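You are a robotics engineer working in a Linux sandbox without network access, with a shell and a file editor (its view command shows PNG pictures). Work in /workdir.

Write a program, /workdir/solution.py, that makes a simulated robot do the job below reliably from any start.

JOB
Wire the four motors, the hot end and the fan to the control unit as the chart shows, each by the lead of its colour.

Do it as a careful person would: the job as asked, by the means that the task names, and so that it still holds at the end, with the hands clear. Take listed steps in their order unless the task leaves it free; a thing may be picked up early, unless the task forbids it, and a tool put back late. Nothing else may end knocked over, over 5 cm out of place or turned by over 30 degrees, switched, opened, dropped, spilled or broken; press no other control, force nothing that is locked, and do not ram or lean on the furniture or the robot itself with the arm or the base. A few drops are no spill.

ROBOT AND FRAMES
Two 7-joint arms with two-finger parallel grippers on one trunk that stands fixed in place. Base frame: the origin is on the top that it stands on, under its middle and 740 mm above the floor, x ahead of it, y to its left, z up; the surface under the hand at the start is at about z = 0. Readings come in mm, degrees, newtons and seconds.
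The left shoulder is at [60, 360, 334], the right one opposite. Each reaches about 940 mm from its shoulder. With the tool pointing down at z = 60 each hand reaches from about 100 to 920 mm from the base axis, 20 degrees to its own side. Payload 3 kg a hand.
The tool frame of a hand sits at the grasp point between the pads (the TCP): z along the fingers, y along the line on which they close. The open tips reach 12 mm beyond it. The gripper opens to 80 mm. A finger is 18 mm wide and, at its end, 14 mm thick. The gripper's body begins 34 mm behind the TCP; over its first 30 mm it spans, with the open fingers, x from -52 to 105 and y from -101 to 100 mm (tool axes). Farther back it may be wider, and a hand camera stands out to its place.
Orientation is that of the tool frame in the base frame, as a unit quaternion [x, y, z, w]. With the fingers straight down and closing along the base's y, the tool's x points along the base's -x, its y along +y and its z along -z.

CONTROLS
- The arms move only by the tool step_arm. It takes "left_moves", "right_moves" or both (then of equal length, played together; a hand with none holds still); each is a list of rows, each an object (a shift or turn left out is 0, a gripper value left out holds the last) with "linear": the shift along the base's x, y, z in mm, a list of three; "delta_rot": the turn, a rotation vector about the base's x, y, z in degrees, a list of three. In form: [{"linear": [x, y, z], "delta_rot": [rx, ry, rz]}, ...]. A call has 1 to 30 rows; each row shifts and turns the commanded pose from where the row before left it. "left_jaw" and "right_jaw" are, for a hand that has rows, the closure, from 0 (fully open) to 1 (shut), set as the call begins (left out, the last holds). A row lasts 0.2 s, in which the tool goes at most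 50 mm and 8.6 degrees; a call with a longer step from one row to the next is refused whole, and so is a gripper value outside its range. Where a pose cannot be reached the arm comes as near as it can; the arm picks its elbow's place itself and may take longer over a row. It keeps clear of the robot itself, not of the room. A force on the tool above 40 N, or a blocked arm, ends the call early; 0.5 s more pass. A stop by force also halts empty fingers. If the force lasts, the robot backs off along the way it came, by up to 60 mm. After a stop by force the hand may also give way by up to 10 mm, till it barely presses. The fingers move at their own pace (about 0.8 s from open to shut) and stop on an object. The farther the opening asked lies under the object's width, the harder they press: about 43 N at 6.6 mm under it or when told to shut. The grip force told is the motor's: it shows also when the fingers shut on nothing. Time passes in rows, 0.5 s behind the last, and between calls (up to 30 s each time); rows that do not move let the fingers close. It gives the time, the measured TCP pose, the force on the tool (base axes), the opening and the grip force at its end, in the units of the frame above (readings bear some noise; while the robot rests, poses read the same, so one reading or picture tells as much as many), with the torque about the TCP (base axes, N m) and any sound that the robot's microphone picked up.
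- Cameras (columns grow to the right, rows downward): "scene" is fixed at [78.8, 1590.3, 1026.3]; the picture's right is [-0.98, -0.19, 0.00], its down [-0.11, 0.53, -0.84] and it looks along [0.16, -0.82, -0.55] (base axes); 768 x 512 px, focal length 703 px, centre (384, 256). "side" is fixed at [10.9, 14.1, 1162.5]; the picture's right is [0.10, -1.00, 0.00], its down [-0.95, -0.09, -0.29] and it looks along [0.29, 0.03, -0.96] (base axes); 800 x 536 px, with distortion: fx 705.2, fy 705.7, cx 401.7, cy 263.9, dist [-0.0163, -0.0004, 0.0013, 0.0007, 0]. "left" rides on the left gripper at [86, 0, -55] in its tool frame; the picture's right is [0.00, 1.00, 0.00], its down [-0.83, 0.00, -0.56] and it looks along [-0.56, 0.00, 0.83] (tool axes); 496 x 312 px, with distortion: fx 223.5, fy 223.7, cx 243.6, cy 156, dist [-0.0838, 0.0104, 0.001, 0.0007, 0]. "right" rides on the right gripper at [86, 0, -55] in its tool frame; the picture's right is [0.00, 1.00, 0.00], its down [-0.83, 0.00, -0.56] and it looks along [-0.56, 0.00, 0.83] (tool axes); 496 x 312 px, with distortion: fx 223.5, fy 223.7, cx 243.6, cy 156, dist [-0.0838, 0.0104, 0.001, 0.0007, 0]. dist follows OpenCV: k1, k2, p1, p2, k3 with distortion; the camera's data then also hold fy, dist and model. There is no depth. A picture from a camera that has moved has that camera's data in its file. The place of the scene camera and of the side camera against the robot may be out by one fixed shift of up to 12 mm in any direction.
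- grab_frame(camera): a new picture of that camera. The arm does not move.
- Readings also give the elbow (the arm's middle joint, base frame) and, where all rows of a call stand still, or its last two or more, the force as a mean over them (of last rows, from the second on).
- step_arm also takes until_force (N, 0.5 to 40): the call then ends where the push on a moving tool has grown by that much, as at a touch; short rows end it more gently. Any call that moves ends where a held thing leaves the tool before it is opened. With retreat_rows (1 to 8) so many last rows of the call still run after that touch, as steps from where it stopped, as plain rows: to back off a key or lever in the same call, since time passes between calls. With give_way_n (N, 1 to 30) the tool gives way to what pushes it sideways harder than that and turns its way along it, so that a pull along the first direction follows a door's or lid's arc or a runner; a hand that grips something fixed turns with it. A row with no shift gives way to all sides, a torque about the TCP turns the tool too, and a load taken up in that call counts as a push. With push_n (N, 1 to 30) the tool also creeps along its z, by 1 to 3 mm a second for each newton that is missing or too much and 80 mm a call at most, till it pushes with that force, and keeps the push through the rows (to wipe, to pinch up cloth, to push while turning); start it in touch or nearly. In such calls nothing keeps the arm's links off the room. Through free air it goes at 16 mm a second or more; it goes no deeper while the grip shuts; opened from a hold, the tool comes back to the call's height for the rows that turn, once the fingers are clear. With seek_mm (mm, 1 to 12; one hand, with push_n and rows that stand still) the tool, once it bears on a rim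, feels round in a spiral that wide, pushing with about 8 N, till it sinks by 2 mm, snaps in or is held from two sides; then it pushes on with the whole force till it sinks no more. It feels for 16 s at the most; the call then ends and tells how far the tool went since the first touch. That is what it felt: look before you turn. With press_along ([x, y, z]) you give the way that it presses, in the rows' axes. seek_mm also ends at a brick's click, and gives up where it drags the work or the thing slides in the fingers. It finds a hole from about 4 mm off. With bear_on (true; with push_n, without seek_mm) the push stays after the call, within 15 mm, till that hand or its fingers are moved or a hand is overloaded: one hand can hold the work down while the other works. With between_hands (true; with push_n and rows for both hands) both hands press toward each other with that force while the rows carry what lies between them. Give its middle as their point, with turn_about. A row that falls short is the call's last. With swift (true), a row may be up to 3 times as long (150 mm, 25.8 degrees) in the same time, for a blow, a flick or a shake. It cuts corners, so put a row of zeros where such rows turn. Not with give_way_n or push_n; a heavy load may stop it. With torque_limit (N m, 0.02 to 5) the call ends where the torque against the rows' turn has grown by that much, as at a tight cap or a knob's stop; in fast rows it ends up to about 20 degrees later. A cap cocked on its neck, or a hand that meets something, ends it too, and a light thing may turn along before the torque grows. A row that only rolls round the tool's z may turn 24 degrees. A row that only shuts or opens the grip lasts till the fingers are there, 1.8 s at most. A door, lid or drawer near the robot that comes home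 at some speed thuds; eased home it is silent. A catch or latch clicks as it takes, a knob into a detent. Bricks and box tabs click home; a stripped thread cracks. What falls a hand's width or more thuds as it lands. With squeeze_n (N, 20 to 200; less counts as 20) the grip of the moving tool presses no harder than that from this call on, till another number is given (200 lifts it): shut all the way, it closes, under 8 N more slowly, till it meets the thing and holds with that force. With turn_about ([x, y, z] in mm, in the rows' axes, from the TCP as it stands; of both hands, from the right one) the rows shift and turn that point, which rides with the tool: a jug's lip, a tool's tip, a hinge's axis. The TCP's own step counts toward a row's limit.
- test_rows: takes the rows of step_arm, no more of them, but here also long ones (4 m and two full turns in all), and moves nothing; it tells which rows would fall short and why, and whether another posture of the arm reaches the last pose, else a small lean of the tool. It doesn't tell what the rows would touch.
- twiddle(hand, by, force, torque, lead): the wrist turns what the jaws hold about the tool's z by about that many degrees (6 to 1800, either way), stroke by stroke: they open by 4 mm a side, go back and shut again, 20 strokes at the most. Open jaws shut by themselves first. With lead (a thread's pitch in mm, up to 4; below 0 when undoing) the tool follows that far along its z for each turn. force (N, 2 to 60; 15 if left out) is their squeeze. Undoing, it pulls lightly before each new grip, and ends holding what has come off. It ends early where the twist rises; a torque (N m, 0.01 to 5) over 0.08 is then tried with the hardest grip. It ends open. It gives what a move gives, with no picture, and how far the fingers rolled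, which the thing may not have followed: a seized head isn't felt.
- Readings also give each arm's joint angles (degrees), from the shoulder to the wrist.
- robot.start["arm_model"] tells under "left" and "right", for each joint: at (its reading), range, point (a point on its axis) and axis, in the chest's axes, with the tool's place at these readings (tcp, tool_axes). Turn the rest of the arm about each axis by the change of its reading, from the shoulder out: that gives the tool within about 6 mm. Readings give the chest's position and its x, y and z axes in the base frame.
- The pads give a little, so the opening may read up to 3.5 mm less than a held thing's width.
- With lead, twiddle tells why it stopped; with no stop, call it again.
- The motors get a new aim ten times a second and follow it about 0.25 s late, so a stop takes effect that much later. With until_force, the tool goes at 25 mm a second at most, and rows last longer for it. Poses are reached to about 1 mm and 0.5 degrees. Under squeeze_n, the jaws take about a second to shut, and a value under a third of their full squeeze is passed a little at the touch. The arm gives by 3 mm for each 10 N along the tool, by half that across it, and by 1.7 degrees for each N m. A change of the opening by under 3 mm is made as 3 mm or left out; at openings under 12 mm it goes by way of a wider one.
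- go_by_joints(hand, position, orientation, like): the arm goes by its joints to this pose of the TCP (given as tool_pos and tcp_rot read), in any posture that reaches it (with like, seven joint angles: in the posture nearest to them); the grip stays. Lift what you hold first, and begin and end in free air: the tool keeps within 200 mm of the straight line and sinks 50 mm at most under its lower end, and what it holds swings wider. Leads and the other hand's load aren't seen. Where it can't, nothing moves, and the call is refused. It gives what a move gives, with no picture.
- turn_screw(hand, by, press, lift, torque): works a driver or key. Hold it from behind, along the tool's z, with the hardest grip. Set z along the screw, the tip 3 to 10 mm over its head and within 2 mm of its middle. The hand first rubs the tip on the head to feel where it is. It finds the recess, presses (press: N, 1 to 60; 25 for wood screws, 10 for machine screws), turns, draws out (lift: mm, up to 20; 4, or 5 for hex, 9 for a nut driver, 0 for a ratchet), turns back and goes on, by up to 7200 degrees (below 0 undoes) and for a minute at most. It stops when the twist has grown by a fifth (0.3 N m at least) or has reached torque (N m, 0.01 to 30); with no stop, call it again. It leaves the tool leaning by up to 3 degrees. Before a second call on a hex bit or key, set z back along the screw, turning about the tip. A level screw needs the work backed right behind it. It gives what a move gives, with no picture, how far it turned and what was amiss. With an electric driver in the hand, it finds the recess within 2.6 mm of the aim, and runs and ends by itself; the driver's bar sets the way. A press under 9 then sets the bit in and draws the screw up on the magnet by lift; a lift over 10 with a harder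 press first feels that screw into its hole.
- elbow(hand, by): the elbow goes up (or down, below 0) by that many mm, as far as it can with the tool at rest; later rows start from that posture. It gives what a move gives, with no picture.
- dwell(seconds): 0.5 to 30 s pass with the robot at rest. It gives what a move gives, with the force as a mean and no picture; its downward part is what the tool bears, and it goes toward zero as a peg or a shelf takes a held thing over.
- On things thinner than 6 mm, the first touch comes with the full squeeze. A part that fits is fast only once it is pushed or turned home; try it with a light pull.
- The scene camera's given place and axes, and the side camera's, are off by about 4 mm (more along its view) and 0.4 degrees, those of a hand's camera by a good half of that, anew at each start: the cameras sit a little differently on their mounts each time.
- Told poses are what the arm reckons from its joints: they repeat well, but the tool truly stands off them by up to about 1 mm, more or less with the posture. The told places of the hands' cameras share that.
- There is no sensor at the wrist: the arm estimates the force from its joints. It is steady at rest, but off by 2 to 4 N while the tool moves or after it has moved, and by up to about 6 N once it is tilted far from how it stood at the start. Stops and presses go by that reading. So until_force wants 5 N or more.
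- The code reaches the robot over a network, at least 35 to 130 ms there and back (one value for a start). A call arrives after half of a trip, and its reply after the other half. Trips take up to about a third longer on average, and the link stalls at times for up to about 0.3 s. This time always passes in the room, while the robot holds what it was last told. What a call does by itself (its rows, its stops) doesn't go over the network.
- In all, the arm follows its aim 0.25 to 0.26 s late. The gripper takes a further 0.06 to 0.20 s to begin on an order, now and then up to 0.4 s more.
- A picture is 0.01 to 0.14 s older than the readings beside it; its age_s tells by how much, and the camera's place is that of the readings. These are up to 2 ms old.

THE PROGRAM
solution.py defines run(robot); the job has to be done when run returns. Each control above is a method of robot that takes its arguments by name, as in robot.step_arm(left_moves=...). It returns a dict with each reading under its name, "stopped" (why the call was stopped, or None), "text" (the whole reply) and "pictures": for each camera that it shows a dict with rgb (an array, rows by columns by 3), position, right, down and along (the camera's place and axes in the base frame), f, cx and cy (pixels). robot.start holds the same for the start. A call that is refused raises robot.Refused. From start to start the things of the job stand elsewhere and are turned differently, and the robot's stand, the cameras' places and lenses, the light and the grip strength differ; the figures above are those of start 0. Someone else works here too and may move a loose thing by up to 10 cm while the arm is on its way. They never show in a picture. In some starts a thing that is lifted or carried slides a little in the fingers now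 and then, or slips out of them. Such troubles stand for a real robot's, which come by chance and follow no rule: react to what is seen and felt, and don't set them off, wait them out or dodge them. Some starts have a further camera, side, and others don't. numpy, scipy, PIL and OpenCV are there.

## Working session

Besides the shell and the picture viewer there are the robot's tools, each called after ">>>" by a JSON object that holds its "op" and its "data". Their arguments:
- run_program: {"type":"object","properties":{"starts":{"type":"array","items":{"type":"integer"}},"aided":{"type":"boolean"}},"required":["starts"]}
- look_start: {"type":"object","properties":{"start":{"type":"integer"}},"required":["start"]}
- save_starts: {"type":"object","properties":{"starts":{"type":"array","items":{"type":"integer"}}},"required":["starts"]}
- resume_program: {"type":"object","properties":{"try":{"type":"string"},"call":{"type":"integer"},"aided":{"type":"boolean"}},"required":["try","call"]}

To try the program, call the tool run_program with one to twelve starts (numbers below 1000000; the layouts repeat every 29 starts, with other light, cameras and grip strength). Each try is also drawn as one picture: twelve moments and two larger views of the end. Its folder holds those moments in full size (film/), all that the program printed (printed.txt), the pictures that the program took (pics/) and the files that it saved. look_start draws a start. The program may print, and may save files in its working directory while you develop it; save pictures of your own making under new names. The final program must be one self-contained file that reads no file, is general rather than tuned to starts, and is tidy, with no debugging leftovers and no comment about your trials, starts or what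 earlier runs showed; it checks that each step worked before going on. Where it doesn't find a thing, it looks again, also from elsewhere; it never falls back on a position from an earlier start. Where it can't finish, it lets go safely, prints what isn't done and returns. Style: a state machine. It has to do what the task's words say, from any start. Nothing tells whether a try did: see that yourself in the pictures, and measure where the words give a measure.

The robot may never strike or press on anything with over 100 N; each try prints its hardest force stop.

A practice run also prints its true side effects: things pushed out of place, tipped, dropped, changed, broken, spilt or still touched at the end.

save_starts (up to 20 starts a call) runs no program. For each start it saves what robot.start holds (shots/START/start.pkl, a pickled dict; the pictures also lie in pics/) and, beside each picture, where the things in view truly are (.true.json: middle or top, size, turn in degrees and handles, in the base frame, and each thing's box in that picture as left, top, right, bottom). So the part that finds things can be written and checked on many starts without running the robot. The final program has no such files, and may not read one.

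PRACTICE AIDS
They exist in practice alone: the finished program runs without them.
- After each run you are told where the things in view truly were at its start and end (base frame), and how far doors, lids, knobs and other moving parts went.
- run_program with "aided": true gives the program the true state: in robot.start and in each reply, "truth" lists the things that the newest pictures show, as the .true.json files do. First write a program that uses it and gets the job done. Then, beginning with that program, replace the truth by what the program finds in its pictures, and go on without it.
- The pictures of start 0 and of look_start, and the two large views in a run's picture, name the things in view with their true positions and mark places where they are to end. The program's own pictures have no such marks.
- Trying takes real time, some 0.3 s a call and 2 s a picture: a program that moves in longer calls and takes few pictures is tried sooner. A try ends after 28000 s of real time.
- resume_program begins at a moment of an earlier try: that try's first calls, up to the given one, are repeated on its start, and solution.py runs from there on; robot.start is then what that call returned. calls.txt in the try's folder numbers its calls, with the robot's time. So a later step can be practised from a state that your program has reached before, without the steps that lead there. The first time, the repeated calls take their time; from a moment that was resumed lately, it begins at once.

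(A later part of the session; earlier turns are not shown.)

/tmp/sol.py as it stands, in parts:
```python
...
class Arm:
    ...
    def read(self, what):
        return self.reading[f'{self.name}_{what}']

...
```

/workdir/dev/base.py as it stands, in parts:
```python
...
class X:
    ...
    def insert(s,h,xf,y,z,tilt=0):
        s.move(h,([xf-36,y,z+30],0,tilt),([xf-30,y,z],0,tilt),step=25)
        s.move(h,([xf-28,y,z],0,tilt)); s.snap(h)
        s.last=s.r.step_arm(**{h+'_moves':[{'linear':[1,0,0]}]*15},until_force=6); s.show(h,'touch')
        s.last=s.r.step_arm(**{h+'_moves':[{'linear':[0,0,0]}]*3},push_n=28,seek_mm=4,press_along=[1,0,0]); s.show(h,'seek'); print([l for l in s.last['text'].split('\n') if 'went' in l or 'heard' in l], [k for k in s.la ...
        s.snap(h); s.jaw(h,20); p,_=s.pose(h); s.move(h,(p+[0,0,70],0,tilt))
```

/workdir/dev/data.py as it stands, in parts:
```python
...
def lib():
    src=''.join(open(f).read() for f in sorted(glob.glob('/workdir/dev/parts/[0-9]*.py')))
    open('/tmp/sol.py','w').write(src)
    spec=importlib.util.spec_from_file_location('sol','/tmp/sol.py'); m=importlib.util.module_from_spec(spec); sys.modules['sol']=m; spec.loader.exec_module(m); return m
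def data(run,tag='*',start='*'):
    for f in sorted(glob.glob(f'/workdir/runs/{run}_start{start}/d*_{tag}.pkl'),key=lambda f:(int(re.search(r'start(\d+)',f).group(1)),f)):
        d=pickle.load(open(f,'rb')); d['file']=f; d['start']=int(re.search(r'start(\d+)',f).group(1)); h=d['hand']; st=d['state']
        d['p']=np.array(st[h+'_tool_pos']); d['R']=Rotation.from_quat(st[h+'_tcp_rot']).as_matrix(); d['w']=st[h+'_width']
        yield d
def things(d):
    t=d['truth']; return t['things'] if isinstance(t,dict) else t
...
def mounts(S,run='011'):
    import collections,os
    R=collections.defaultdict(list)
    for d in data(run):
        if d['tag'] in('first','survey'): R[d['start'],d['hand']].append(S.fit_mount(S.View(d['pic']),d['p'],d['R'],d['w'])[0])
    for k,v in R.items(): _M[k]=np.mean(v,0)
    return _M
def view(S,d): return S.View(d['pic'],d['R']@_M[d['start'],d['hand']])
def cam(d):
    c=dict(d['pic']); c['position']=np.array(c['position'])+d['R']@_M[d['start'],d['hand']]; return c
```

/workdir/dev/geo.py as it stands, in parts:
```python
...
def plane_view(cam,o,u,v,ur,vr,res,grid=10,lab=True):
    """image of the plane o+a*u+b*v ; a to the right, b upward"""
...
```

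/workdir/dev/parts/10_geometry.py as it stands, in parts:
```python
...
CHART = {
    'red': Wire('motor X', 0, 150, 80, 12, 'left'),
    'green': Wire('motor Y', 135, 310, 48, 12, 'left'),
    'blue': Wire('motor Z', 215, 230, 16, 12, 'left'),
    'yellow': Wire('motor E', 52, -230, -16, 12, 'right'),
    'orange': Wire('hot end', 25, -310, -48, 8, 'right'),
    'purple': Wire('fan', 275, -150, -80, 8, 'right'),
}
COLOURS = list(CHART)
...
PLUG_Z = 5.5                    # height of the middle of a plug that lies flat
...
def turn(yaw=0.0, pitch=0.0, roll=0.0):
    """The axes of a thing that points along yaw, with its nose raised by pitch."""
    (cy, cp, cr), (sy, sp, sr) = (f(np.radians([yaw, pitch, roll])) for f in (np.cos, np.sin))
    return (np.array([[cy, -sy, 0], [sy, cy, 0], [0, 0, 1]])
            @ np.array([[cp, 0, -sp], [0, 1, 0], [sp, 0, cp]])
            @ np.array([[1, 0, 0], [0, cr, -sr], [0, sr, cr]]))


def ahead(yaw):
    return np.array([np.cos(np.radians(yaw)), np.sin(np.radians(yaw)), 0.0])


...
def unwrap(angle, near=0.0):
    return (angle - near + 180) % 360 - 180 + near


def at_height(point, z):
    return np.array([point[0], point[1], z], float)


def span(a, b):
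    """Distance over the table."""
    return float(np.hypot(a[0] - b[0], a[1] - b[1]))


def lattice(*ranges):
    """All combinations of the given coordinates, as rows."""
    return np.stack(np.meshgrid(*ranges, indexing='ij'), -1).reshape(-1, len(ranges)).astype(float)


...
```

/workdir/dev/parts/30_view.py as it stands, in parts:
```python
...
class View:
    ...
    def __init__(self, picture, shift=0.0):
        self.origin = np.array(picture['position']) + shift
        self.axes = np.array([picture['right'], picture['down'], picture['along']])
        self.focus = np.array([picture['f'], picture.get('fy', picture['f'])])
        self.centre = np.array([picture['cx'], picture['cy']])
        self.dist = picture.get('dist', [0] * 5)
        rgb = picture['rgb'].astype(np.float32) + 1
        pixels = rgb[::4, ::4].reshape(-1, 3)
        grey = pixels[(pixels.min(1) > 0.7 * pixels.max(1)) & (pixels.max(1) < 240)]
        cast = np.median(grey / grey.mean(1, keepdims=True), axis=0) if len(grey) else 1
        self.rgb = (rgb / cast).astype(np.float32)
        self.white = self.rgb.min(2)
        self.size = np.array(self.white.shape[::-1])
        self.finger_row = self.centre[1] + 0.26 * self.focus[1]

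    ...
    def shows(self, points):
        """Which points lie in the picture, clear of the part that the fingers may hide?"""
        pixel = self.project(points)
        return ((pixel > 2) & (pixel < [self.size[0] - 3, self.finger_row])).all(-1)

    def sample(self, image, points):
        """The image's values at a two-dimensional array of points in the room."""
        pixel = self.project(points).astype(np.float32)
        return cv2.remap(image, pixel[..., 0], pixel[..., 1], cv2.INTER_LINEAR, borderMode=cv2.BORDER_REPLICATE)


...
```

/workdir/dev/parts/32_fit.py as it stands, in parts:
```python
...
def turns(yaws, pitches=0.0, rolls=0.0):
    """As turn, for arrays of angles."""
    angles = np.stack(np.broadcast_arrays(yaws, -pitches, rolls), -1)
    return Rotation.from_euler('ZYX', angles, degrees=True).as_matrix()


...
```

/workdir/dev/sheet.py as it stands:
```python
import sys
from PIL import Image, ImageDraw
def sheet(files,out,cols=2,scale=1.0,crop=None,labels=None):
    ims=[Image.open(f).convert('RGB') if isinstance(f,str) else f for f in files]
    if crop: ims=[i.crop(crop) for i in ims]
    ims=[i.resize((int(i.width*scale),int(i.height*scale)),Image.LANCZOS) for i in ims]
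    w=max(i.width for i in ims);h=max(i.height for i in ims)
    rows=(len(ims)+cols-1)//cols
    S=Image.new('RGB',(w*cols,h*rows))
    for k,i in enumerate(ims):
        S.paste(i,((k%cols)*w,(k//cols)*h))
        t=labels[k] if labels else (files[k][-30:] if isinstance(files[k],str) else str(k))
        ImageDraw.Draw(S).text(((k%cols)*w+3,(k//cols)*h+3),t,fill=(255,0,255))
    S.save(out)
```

View /workdir/view/a.png

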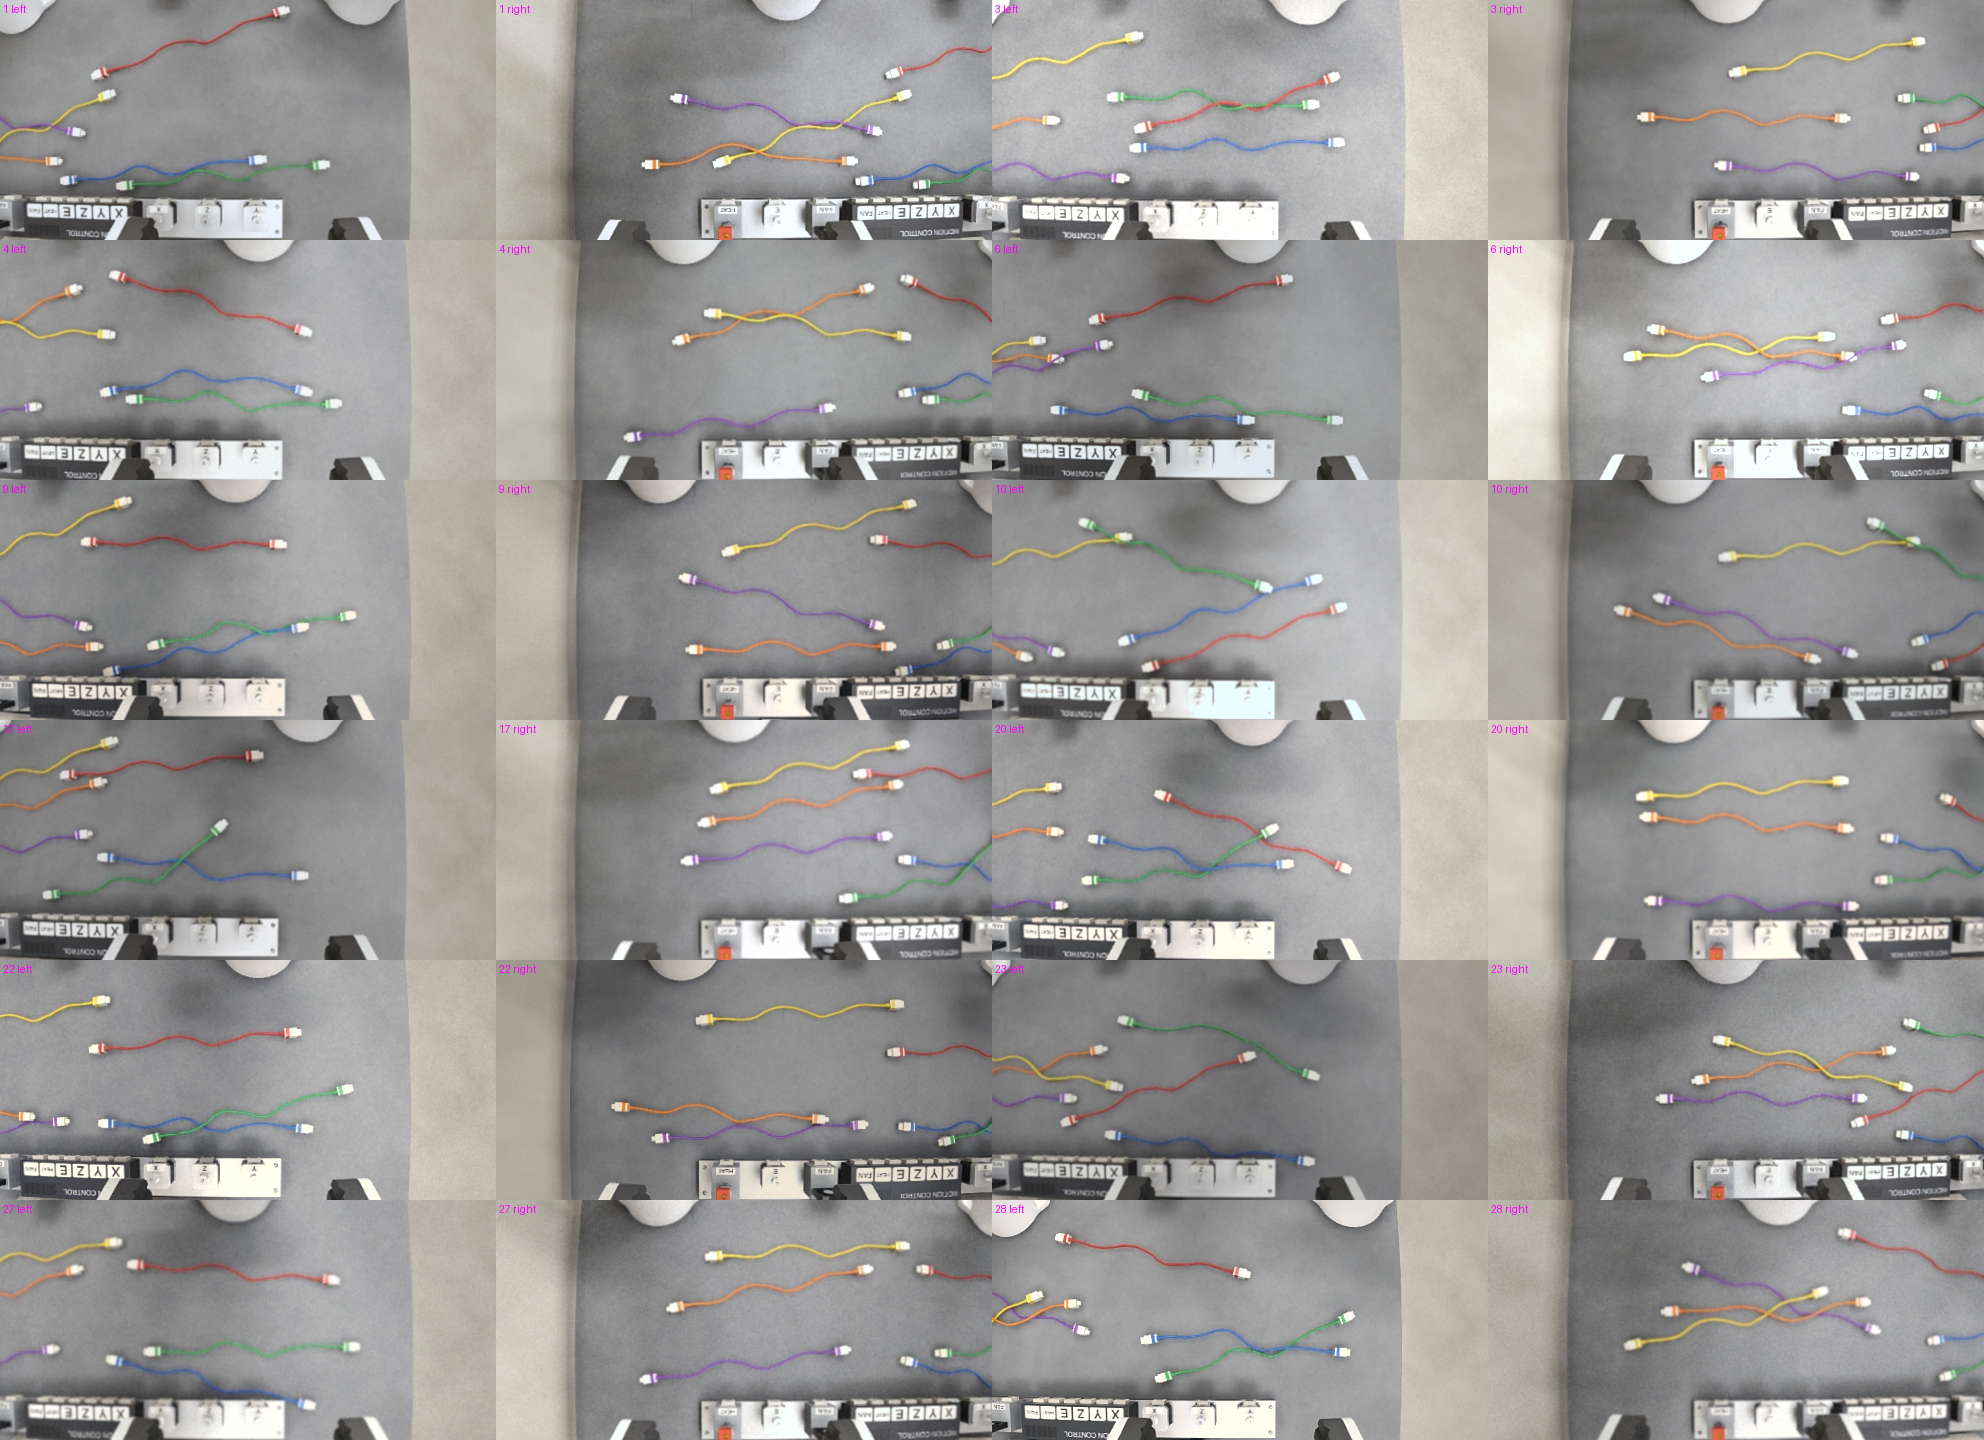

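View /workdir/view/b.png

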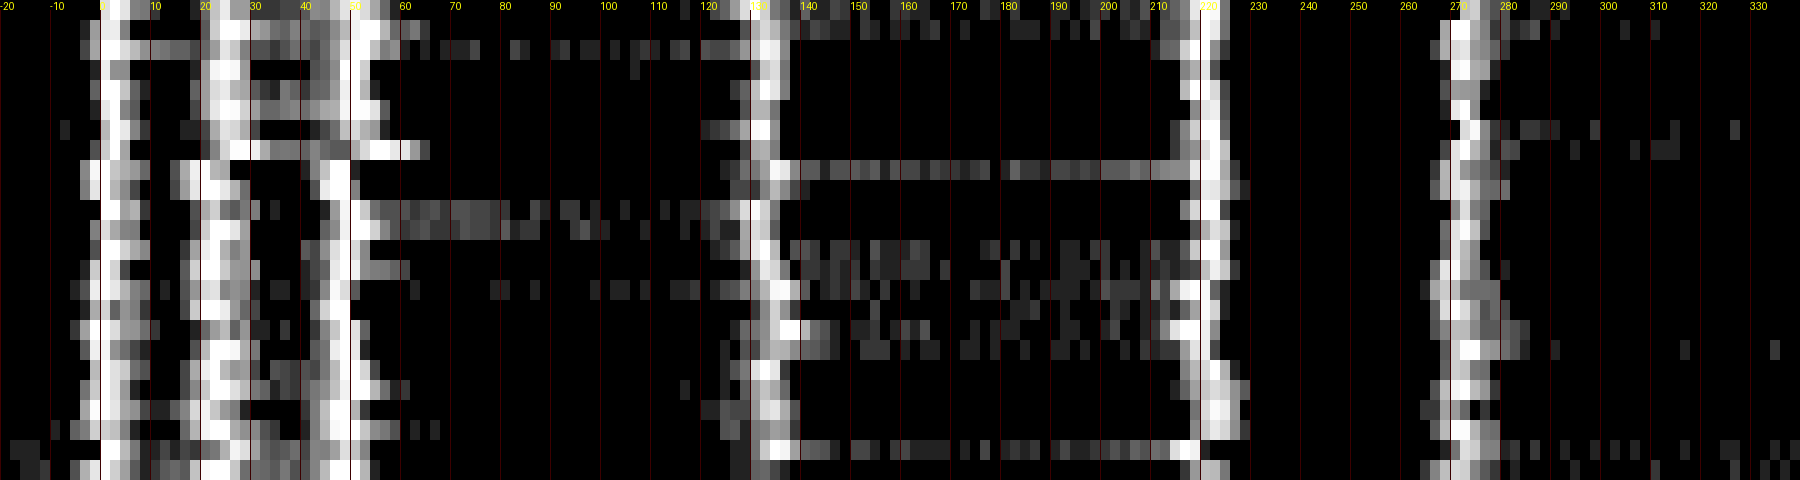

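```bash
cd /workdir; python3 - <<'EOF'
p='dev/parts/10_geometry.py'; s=open(p).read()
s=s.replace("'motor X', 0,","'motor X', 2,").replace("'motor Y', 135,","'motor Y', 133,").replace("'motor Z', 215,","'motor Z', 220,").replace("'motor E', 52,","'motor E', 50,").replace("'hot end', 25,","'hot end', 24,").replace("'fan', 275,","'fan', 272,")
open(p,'w').write(s)
p='dev/parts/30_view.py'; s=open(p).read()
s=s.replace("""        self.size = np.array""","""        hue = cv2.cvtColor(self.rgb / 255, cv2.COLOR_RGB2HSV)[..., 0]
        off = abs(unwrap(hue - np.array([wire.hue for wire in CHART.values()])[:, None, None]))
        strength = np.clip((self.rgb.max(2) - self.white) / (self.rgb.max(2) + 20) - 0.1, 0, 1)
        self.tints = dict(zip(COLOURS, ((off == off.min(0)) * (off < 25) * strength).astype(np.float32)))
        self.size = np.array""")
open(p,'w').write(s)
EOF
cat > dev/parts/34_plugs.py <<'EOF'

Plug = namedtuple('Plug', 'colour p yaw match pitch roll', defaults=(0.0, 0.0))


def spot_plugs(view, middle, reach, colours=COLOURS):
    """Plugs on the table within reach (x, y) of middle: a pale body, a band, a cable behind."""
    xs, ys = (np.arange(m - r - 30, m + r + 30) for m, r in zip(middle, reach))
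    tops = lattice(xs, ys, [2 * PLUG_Z]).reshape(len(xs), len(ys), 3)
    white = view.sample(view.white, tops)
    pale = cv2.dilate(cv2.blur(white, (7, 7)), np.ones((15, 15))) > 1.12 * cv2.blur(white, (61, 61))
    usable = np.zeros_like(pale)
    usable[30:-30:2, 30:-30:2] = (pale & view.shows(tops))[30:-30:2, 30:-30:2]
    yaws = np.arange(-180, 180, 10.0)
    spin = turns(yaws)[:, :2, :2]

    def probe(image, cells, points):
        """The image at points given from the band's middle, for every cell and yaw."""
        offsets = np.rint(np.einsum('aij,pj->api', spin, points)).astype(int)
        return image[cells[:, 0, None, None] + offsets[..., 0], cells[:, 1, None, None] + offsets[..., 1]]

    plugs = []
    for colour in colours:
        tint = view.sample(view.tints[colour], tops)
        cells = np.argwhere(usable & (tint > 0.06))
        if not len(cells):
            continue
        table = np.median(probe(white, cells, lattice([0, 8, 16, 24], [-15, 15])), axis=2)
        body = probe(white, cells, np.vstack([lattice([7, 11, 15], [-5, 0, 5]), [[22, 0]]])).mean(2) / table - 1
        band = probe(tint, cells, lattice([-1, 1], [-6, -3, 3, 6])).mean(2) \
            - probe(tint, cells, lattice([7, 12], [-4, 0, 4])).mean(2)
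        cable = probe(cv2.dilate(tint, np.ones((5, 5))), cells, lattice([-10, -14, -18, -22], [0])).mean(2)
        match = np.cbrt(np.clip(body, 0, 1) * np.maximum(band, 0) * cable)
        while match.max() > 0.1:
            cell, way = np.unravel_index(match.argmax(), match.shape)
            p = at_height(tops[tuple(cells[cell])], PLUG_Z) + 6.5 * ahead(yaws[way])
            plugs.append(Plug(colour, p, yaws[way], float(match.max())))
            match[np.hypot(*(cells - cells[cell]).T) < 26] = 0
    return plugs

EOF
python3 - <<'EOF'
import sys,time; sys.path.insert(0,'dev')
from data import *; import cv2
S=lib(); M=mounts(S)
T=[];F=[];t0=time.time();n=0;miss=[]
for d in list(data('011','survey'))+list(data('011','pre130'))+list(data('011','pre50')):
    v=view(S,d); n+=1
    if d['tag']=='survey': P=S.spot_plugs(v,(300,v.origin[1]),(210,380))
    else: P=S.spot_plugs(v,d['p'][:2],(100,100))
    tr=[t for t in things(d) if t['name'].endswith('plug')]
    for p in P:
        if p.colour=='purple': 
            if p.match<0.3: print('purple',d['start'],d['tag'],p.p,round(p.match,2))
            continue
        c=[t for t in tr if t['name'].startswith(p.colour) and S.span(t['centre'],p.p)<12]
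        if c: e=S.turn(p.yaw).T@(p.p-c[0]['centre']); T.append((p.match,e[0],e[1],S.unwrap(p.yaw-c[0]['yaw']-90),d['start'],d['tag']=='survey')); c[0]['hit']=1
        else: F.append((round(p.match,2),d['start'],d['tag'],p.colour,p.p[:2]))
    for t in tr:
        c=np.array(t['centre'])
        if 'hit' not in t and v.shows(c) and ((abs(c[1]-v.origin[1])<360) if d['tag']=='survey' else S.span(c,d['p'])<90): miss.append((d['start'],d['tag'],t['name'],c))
print((time.time()-t0)/n); T=np.array(T); print(len(T)); print(T[np.argsort(T[:,0])][:12]); print(T[:,1:4].mean(0),T[:,1:4].std(0),abs(T[:,1:4]).max(0)); print(T[abs(T[:,3])>15])
print(sorted(F,key=lambda f:-f[0])[:25],len(F)); print(miss)
EOF
```

```text
purple 3 survey [ 422.75 -128.07    5.5 ] 0.1
purple 4 survey [410.87 -91.29   5.5 ] 0.28
purple 6 survey [312.22 -15.64   5.5 ] 0.16
purple 6 survey [316.37 -38.28   5.5 ] 0.1
purple 6 survey [ 351.13 -289.2     5.5 ] 0.29
purple 6 survey [288.87  73.6    5.5 ] 0.28
purple 6 survey [312.22 -18.91   5.5 ] 0.15
purple 6 survey [319.02 -38.62   5.5 ] 0.11
purple 17 survey [314.87 -75.83   5.5 ] 0.25
purple 22 survey [399.78 -92.92   5.5 ] 0.2
purple 22 survey [ 401.82 -109.84    5.5 ] 0.17
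purple 23 survey [ 354.   -104.71    5.5 ] 0.3
purple 28 survey [ 333.13 -183.63    5.5 ] 0.23
purple 28 survey [ 300.   -346.53    5.5 ] 0.12
purple 3 pre130 [424.53 -37.5    5.5 ] 0.21
purple 3 pre130 [ 407.35 -239.97    5.5 ] 0.17
purple 6 pre130 [326.05 -43.83   5.5 ] 0.25
purple 6 pre130 [305.93 -18.6    5.5 ] 0.19
purple 6 pre130 [310.83 -25.2    5.5 ] 0.2
purple 6 pre130 [ 319.48 -122.69    5.5 ] 0.15
purple 6 pre130 [336.83 -52.4    5.5 ] 0.13
purple 6 pre130 [327.17 -61.1    5.5 ] 0.17
purple 6 pre130 [311.43 -25.1    5.5 ] 0.13
purple 28 pre130 [ 303.78 -247.49    5.5 ] 0.18
purple 3 pre50 [ 402.55 -234.47    5.5 ] 0.13
purple 3 pre50 [ 411.08 -167.99    5.5 ] 0.13
purple 6 pre50 [326.88 -64.61   5.5 ] 0.18
purple 6 pre50 [ 319.97 -118.1     5.5 ] 0.17
purple 6 pre50 [ 327.32 -150.39    5.5 ] 0.16
purple 6 pre50 [325.88 -60.11   5.5 ] 0.2
purple 6 pre50 [ 321.88 -107.89    5.5 ] 0.16
purple 6 pre50 [312.1 -26.5   5.5] 0.15
purple 9 pre50 [ 329.   -210.53    5.5 ] 0.13
purple 17 pre50 [ 317.98 -116.12    5.5 ] 0.12
purple 28 pre50 [ 301.88 -257.39    5.5 ] 0.18
purple 28 pre50 [ 311.88 -225.39    5.5 ] 0.12
0.09299708737267388
288
[[  0.14  -0.94  -4.     0.     3.     1.  ]
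 [  0.15 -10.58  -4.53  38.     4.     0.  ]
 [  0.21   3.27  -6.27   2.    10.     1.  ]
 [  0.23  -3.17   4.    -4.     4.     1.  ]
 [  0.23  -0.84   2.31   1.     9.     1.  ]
 [  0.25   1.15   0.88   2.    10.     1.  ]
 [  0.25   1.7    0.    -4.     6.     1.  ]
 [  0.25   2.91  -4.    -3.    20.     1.  ]
 [  0.25  -0.25  -0.    -1.    27.     1.  ]
 [  0.26   0.73  -7.99  14.     4.     0.  ]
 [  0.27   1.15   0.88   2.    10.     1.  ]
 [  0.27  -1.03   2.     3.     6.     1.  ]]
[-0.11 -0.25 -0.58] [2.42 2.18 6.03] [11.6  9.9 43. ]
[[  0.15 -10.58  -4.53  38.     4.     0.  ]
 [  0.31  -1.86   4.66 -37.    27.     0.  ]
 [  0.37  -0.36   1.95 -43.    28.     0.  ]]
[(0.58, 4, 'pre50', 'blue', array([370.12,  69.49])), (0.53, 17, 'pre50', 'blue', array([364.02, 135.68])), (0.43, 3, 'pre50', 'blue', array([372.28,  87.02])), (0.43, 6, 'pre50', 'yellow', array([ 289.32, -156.39])), (0.41, 6, 'pre50', 'orange', array([319.32, -48.39])), (0.4, 4, 'pre50', 'red', array([168.65,  81.97])), (0.38, 17, 'pre130', 'blue', array([366.52, 140.98])), (0.38, 9, 'pre50', 'yellow', array([162.22,  47.79])), (0.38, 23, 'pre50', 'yellow', array([ 320.12, -113.59])), (0.35, 6, 'pre50', 'orange', array([ 298.85, -109.63])), (0.35, 23, 'pre50', 'red', array([345.57,  -7.35])), (0.34, 6, 'pre50', 'orange', array([298.88, -96.39])), (0.33, 23, 'pre130', 'yellow', array([ 322.42, -119.59])), (0.33, 3, 'pre50', 'yellow', array([174.97,  28.4 ])), (0.32, 17, 'survey', 'red', array([203.25, -49.32])), (0.32, 6, 'pre50', 'orange', array([ 304.92, -165.48])), (0.32, 17, 'pre50', 'yellow', array([134.67, -57.5 ])), (0.32, 17, 'pre50', 'yellow', array([ 171.8, -124.6])), (0.32, 23, 'pre50', 'yellow', array([ 319.42, -112.49])), (0.32, 27, 'pre50', 'yellow', array([205.78, -29.92])), (0.31,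 23, 'survey', 'blue', array([468.98, 194.97])), (0.31, 17, 'pre130', 'red', array([206.15, -49.97])), (0.31, 27, 'pre50', 'yellow', array([181.42, -57.92])), (0.3, 17, 'pre50', 'yellow', array([145.62, -96.12])), (0.29, 6, 'pre130', 'orange', array([300.08, -92.59]))] 260
[]
```

```bash
cd /workdir; python3 - <<'EOF'
p='dev/parts/34_plugs.py'; s=open(p).read()
a=s.index("        table = np.median"); b=s.index("        while match.max()")
s=s[:a]+"""        table = np.median(probe(white, cells, lattice([0, 8, 16, 24], [-15, 15])), axis=2)
        body = probe(white, cells, np.vstack([lattice([8, 13], [-5, 0, 5]), [[18, 0], [23, 0]]])) / table[..., None] - 1
        band = probe(tint, cells, lattice([0], [-6, -2, 2, 6])) \\
            - probe(tint, cells, lattice([8], [-6, -2, 2, 6])).mean(2, keepdims=True)
        cable = probe(cv2.dilate(tint, np.ones((5, 5))), cells, lattice([-12, -17, -22], [0]))
        match = np.cbrt(evenly(body) * evenly(band) * evenly(cable))
"""+s[b:]
s=s.replace("def spot_plugs(",'''def evenly(signs):
    """A mean over the last axis that is low where any one of the signs is missing."""
    return np.exp(np.log(np.clip(signs, 0.01, 1)).mean(-1))


def spot_plugs(''')
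open(p,'w').write(s)
EOF
cat > dev/t_detect.py <<'EOF'
import sys,time; sys.path.insert(0,'dev')
from data import *; import cv2
S=lib(); M=mounts(S)
T=[];F=[];t0=time.time();n=0;miss=[];PU=[]
for d in list(data('011','survey'))+list(data('011','pre130')):
    v=view(S,d); n+=1
    if d['tag']=='survey': P=S.spot_plugs(v,(300,v.origin[1]),(210,380))
    else: P=S.spot_plugs(v,d['p'][:2],(70,70))
    tr=[t for t in things(d) if t['name'].endswith('plug')]
    for p in P:
        if p.colour=='purple': 
            PU.append(round(p.match,2))
            continue
        c=[t for t in tr if t['name'].startswith(p.colour) and S.span(t['centre'],p.p)<12]
        if c: e=S.turn(p.yaw).T@(p.p-c[0]['centre']); T.append((p.match,e[0],e[1],S.unwrap(p.yaw-c[0]['yaw']-90),d['start'],d['tag']=='survey',*p.p[:2])); c[0]['hit']=1
        else: F.append((round(p.match,2),d['start'],d['tag'],p.colour,p.p[:2]))
    for t in tr:
        c=np.array(t['centre'])
        if 'hit' not in t and v.shows(c) and ((abs(c[1]-v.origin[1])<360) if d['tag']=='survey' else S.span(c,d['p'])<60): miss.append((d['start'],d['tag'],t['name'],c))
print((time.time()-t0)/n); T=np.array(T); print(len(T)); print(T[np.argsort(T[:,0])][:12]); print(T[:,1:4].mean(0),T[:,1:4].std(0),abs(T[:,1:4]).max(0)); print(T[abs(T[:,3])>15])
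print(sorted(F,key=lambda f:-f[0])[:15],len(F)); print(miss); print(sorted(PU))
EOF
python3 dev/t_detect.py
```

```text
0.1120224249990363
211
[[  0.19   3.27  -6.27   2.    10.     1.   392.22 118.78]
 [  0.23  -3.17   2.    -4.     4.     1.   402.   490.83]
 [  0.24  -0.84   2.31   1.     9.     1.   352.87 568.78]
 [  0.25   1.7    0.    -4.     6.     1.   278.   -74.3 ]
 [  0.25  -0.25  -0.    -1.    27.     1.   372.   573.75]
 [  0.26   1.15   0.88   2.    10.     1.   333.78 520.78]
 [  0.26   2.91  -4.    -3.    20.     1.   392.    43.09]
 [  0.27   1.15   0.88   2.    10.     1.   281.78 472.78]
 [  0.27  -1.03   2.     3.     6.     1.   434.   512.97]
 [  0.28   1.27  -0.71  -8.    10.     1.   166.75  33.26]
 [  0.28  -1.58   3.46  -4.    22.     1.   342.87 515.84]
 [  0.28   0.76   1.    -1.    20.     1.   300.75 391.16]]
[ 0.06 -0.03 -0.64] [2.12 1.87 4.27] [ 7.82  6.27 13.  ]
[]
[(0.37, 17, 'pre130', 'blue', array([368.52, 142.98])), (0.23, 6, 'survey', 'orange', array([ 266. , -377.3])), (0.23, 6, 'pre130', 'orange', array([312.83, -46.4 ])), (0.23, 6, 'pre130', 'orange', array([315.43, -46.3 ])), (0.2, 17, 'survey', 'red', array([203.25, -49.32])), (0.18, 10, 'survey', 'blue', array([298.  , 394.17])), (0.18, 23, 'survey', 'blue', array([468.98, 194.97])), (0.17, 6, 'survey', 'blue', array([418.75, 252.09])), (0.17, 6, 'survey', 'orange', array([ 320.22, -190.91])), (0.17, 10, 'survey', 'blue', array([303.02, 380.85])), (0.17, 6, 'pre130', 'orange', array([ 299.05, -100.33])), (0.16, 6, 'survey', 'yellow', array([ 264. , -393.3])), (0.16, 17, 'survey', 'red', array([202.18, -31.93])), (0.16, 23, 'survey', 'orange', array([ 312.18, -196.74])), (0.15, 6, 'survey', 'yellow', array([ 317.25, -211.17]))] 79
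[(6, 'survey', 'orange plug', array([ 264., -393.,    6.])), (6, 'pre130', 'orange plug', array([315., -33.,   6.])), (6, 'pre130', 'orange plug', array([315., -33.,   6.]))]
[0.1, 0.11, 0.12, 0.12, 0.13, 0.14, 0.14, 0.14, 0.14, 0.14, 0.23, 0.25, 0.28, 0.29, 0.3, 0.3, 0.3, 0.31, 0.31, 0.31, 0.31, 0.31, 0.33, 0.34, 0.34, 0.34, 0.34, 0.34, 0.35, 0.35, 0.35, 0.35, 0.35, 0.36, 0.36, 0.36, 0.37, 0.39, 0.4, 0.4, 0.4, 0.4, 0.41, 0.41, 0.44, 0.46, 0.5]
```

```bash
cd /workdir; python3 - <<'EOF'
import sys,time; sys.path.insert(0,'dev')
from data import *; from geo import plane_view
S=lib(); M=mounts(S); ims=[];lab=[]
for st,tag,p in ((17,'pre130',(368,143)),(6,'survey',(266,-385)),(17,'survey',(203,-49)),(10,'survey',(392,119)),(4,'survey',(402,491)),(10,'survey',(298,385)),(23,'survey',(469,195)),(6,'survey',(315,-33))):
    ds=[d for d in data('011',tag,st) if view(S,d).shows(np.array([*p,11.]))]
    d=min(ds,key=lambda d:S.span(d['p'],p)) if st!=10 or p[0]!=392 else ds[-1]
    ims.append(plane_view(cam(d),(*p,11),(0,-1,0),(1,0,0),(-50,50),(-40,40),0.22,grid=20)); lab.append(f"{st} {tag} {p} {d['hand']}")
sheet(ims,'view/a.png',cols=4,labels=lab)
EOF
```

```text
(no output)
```

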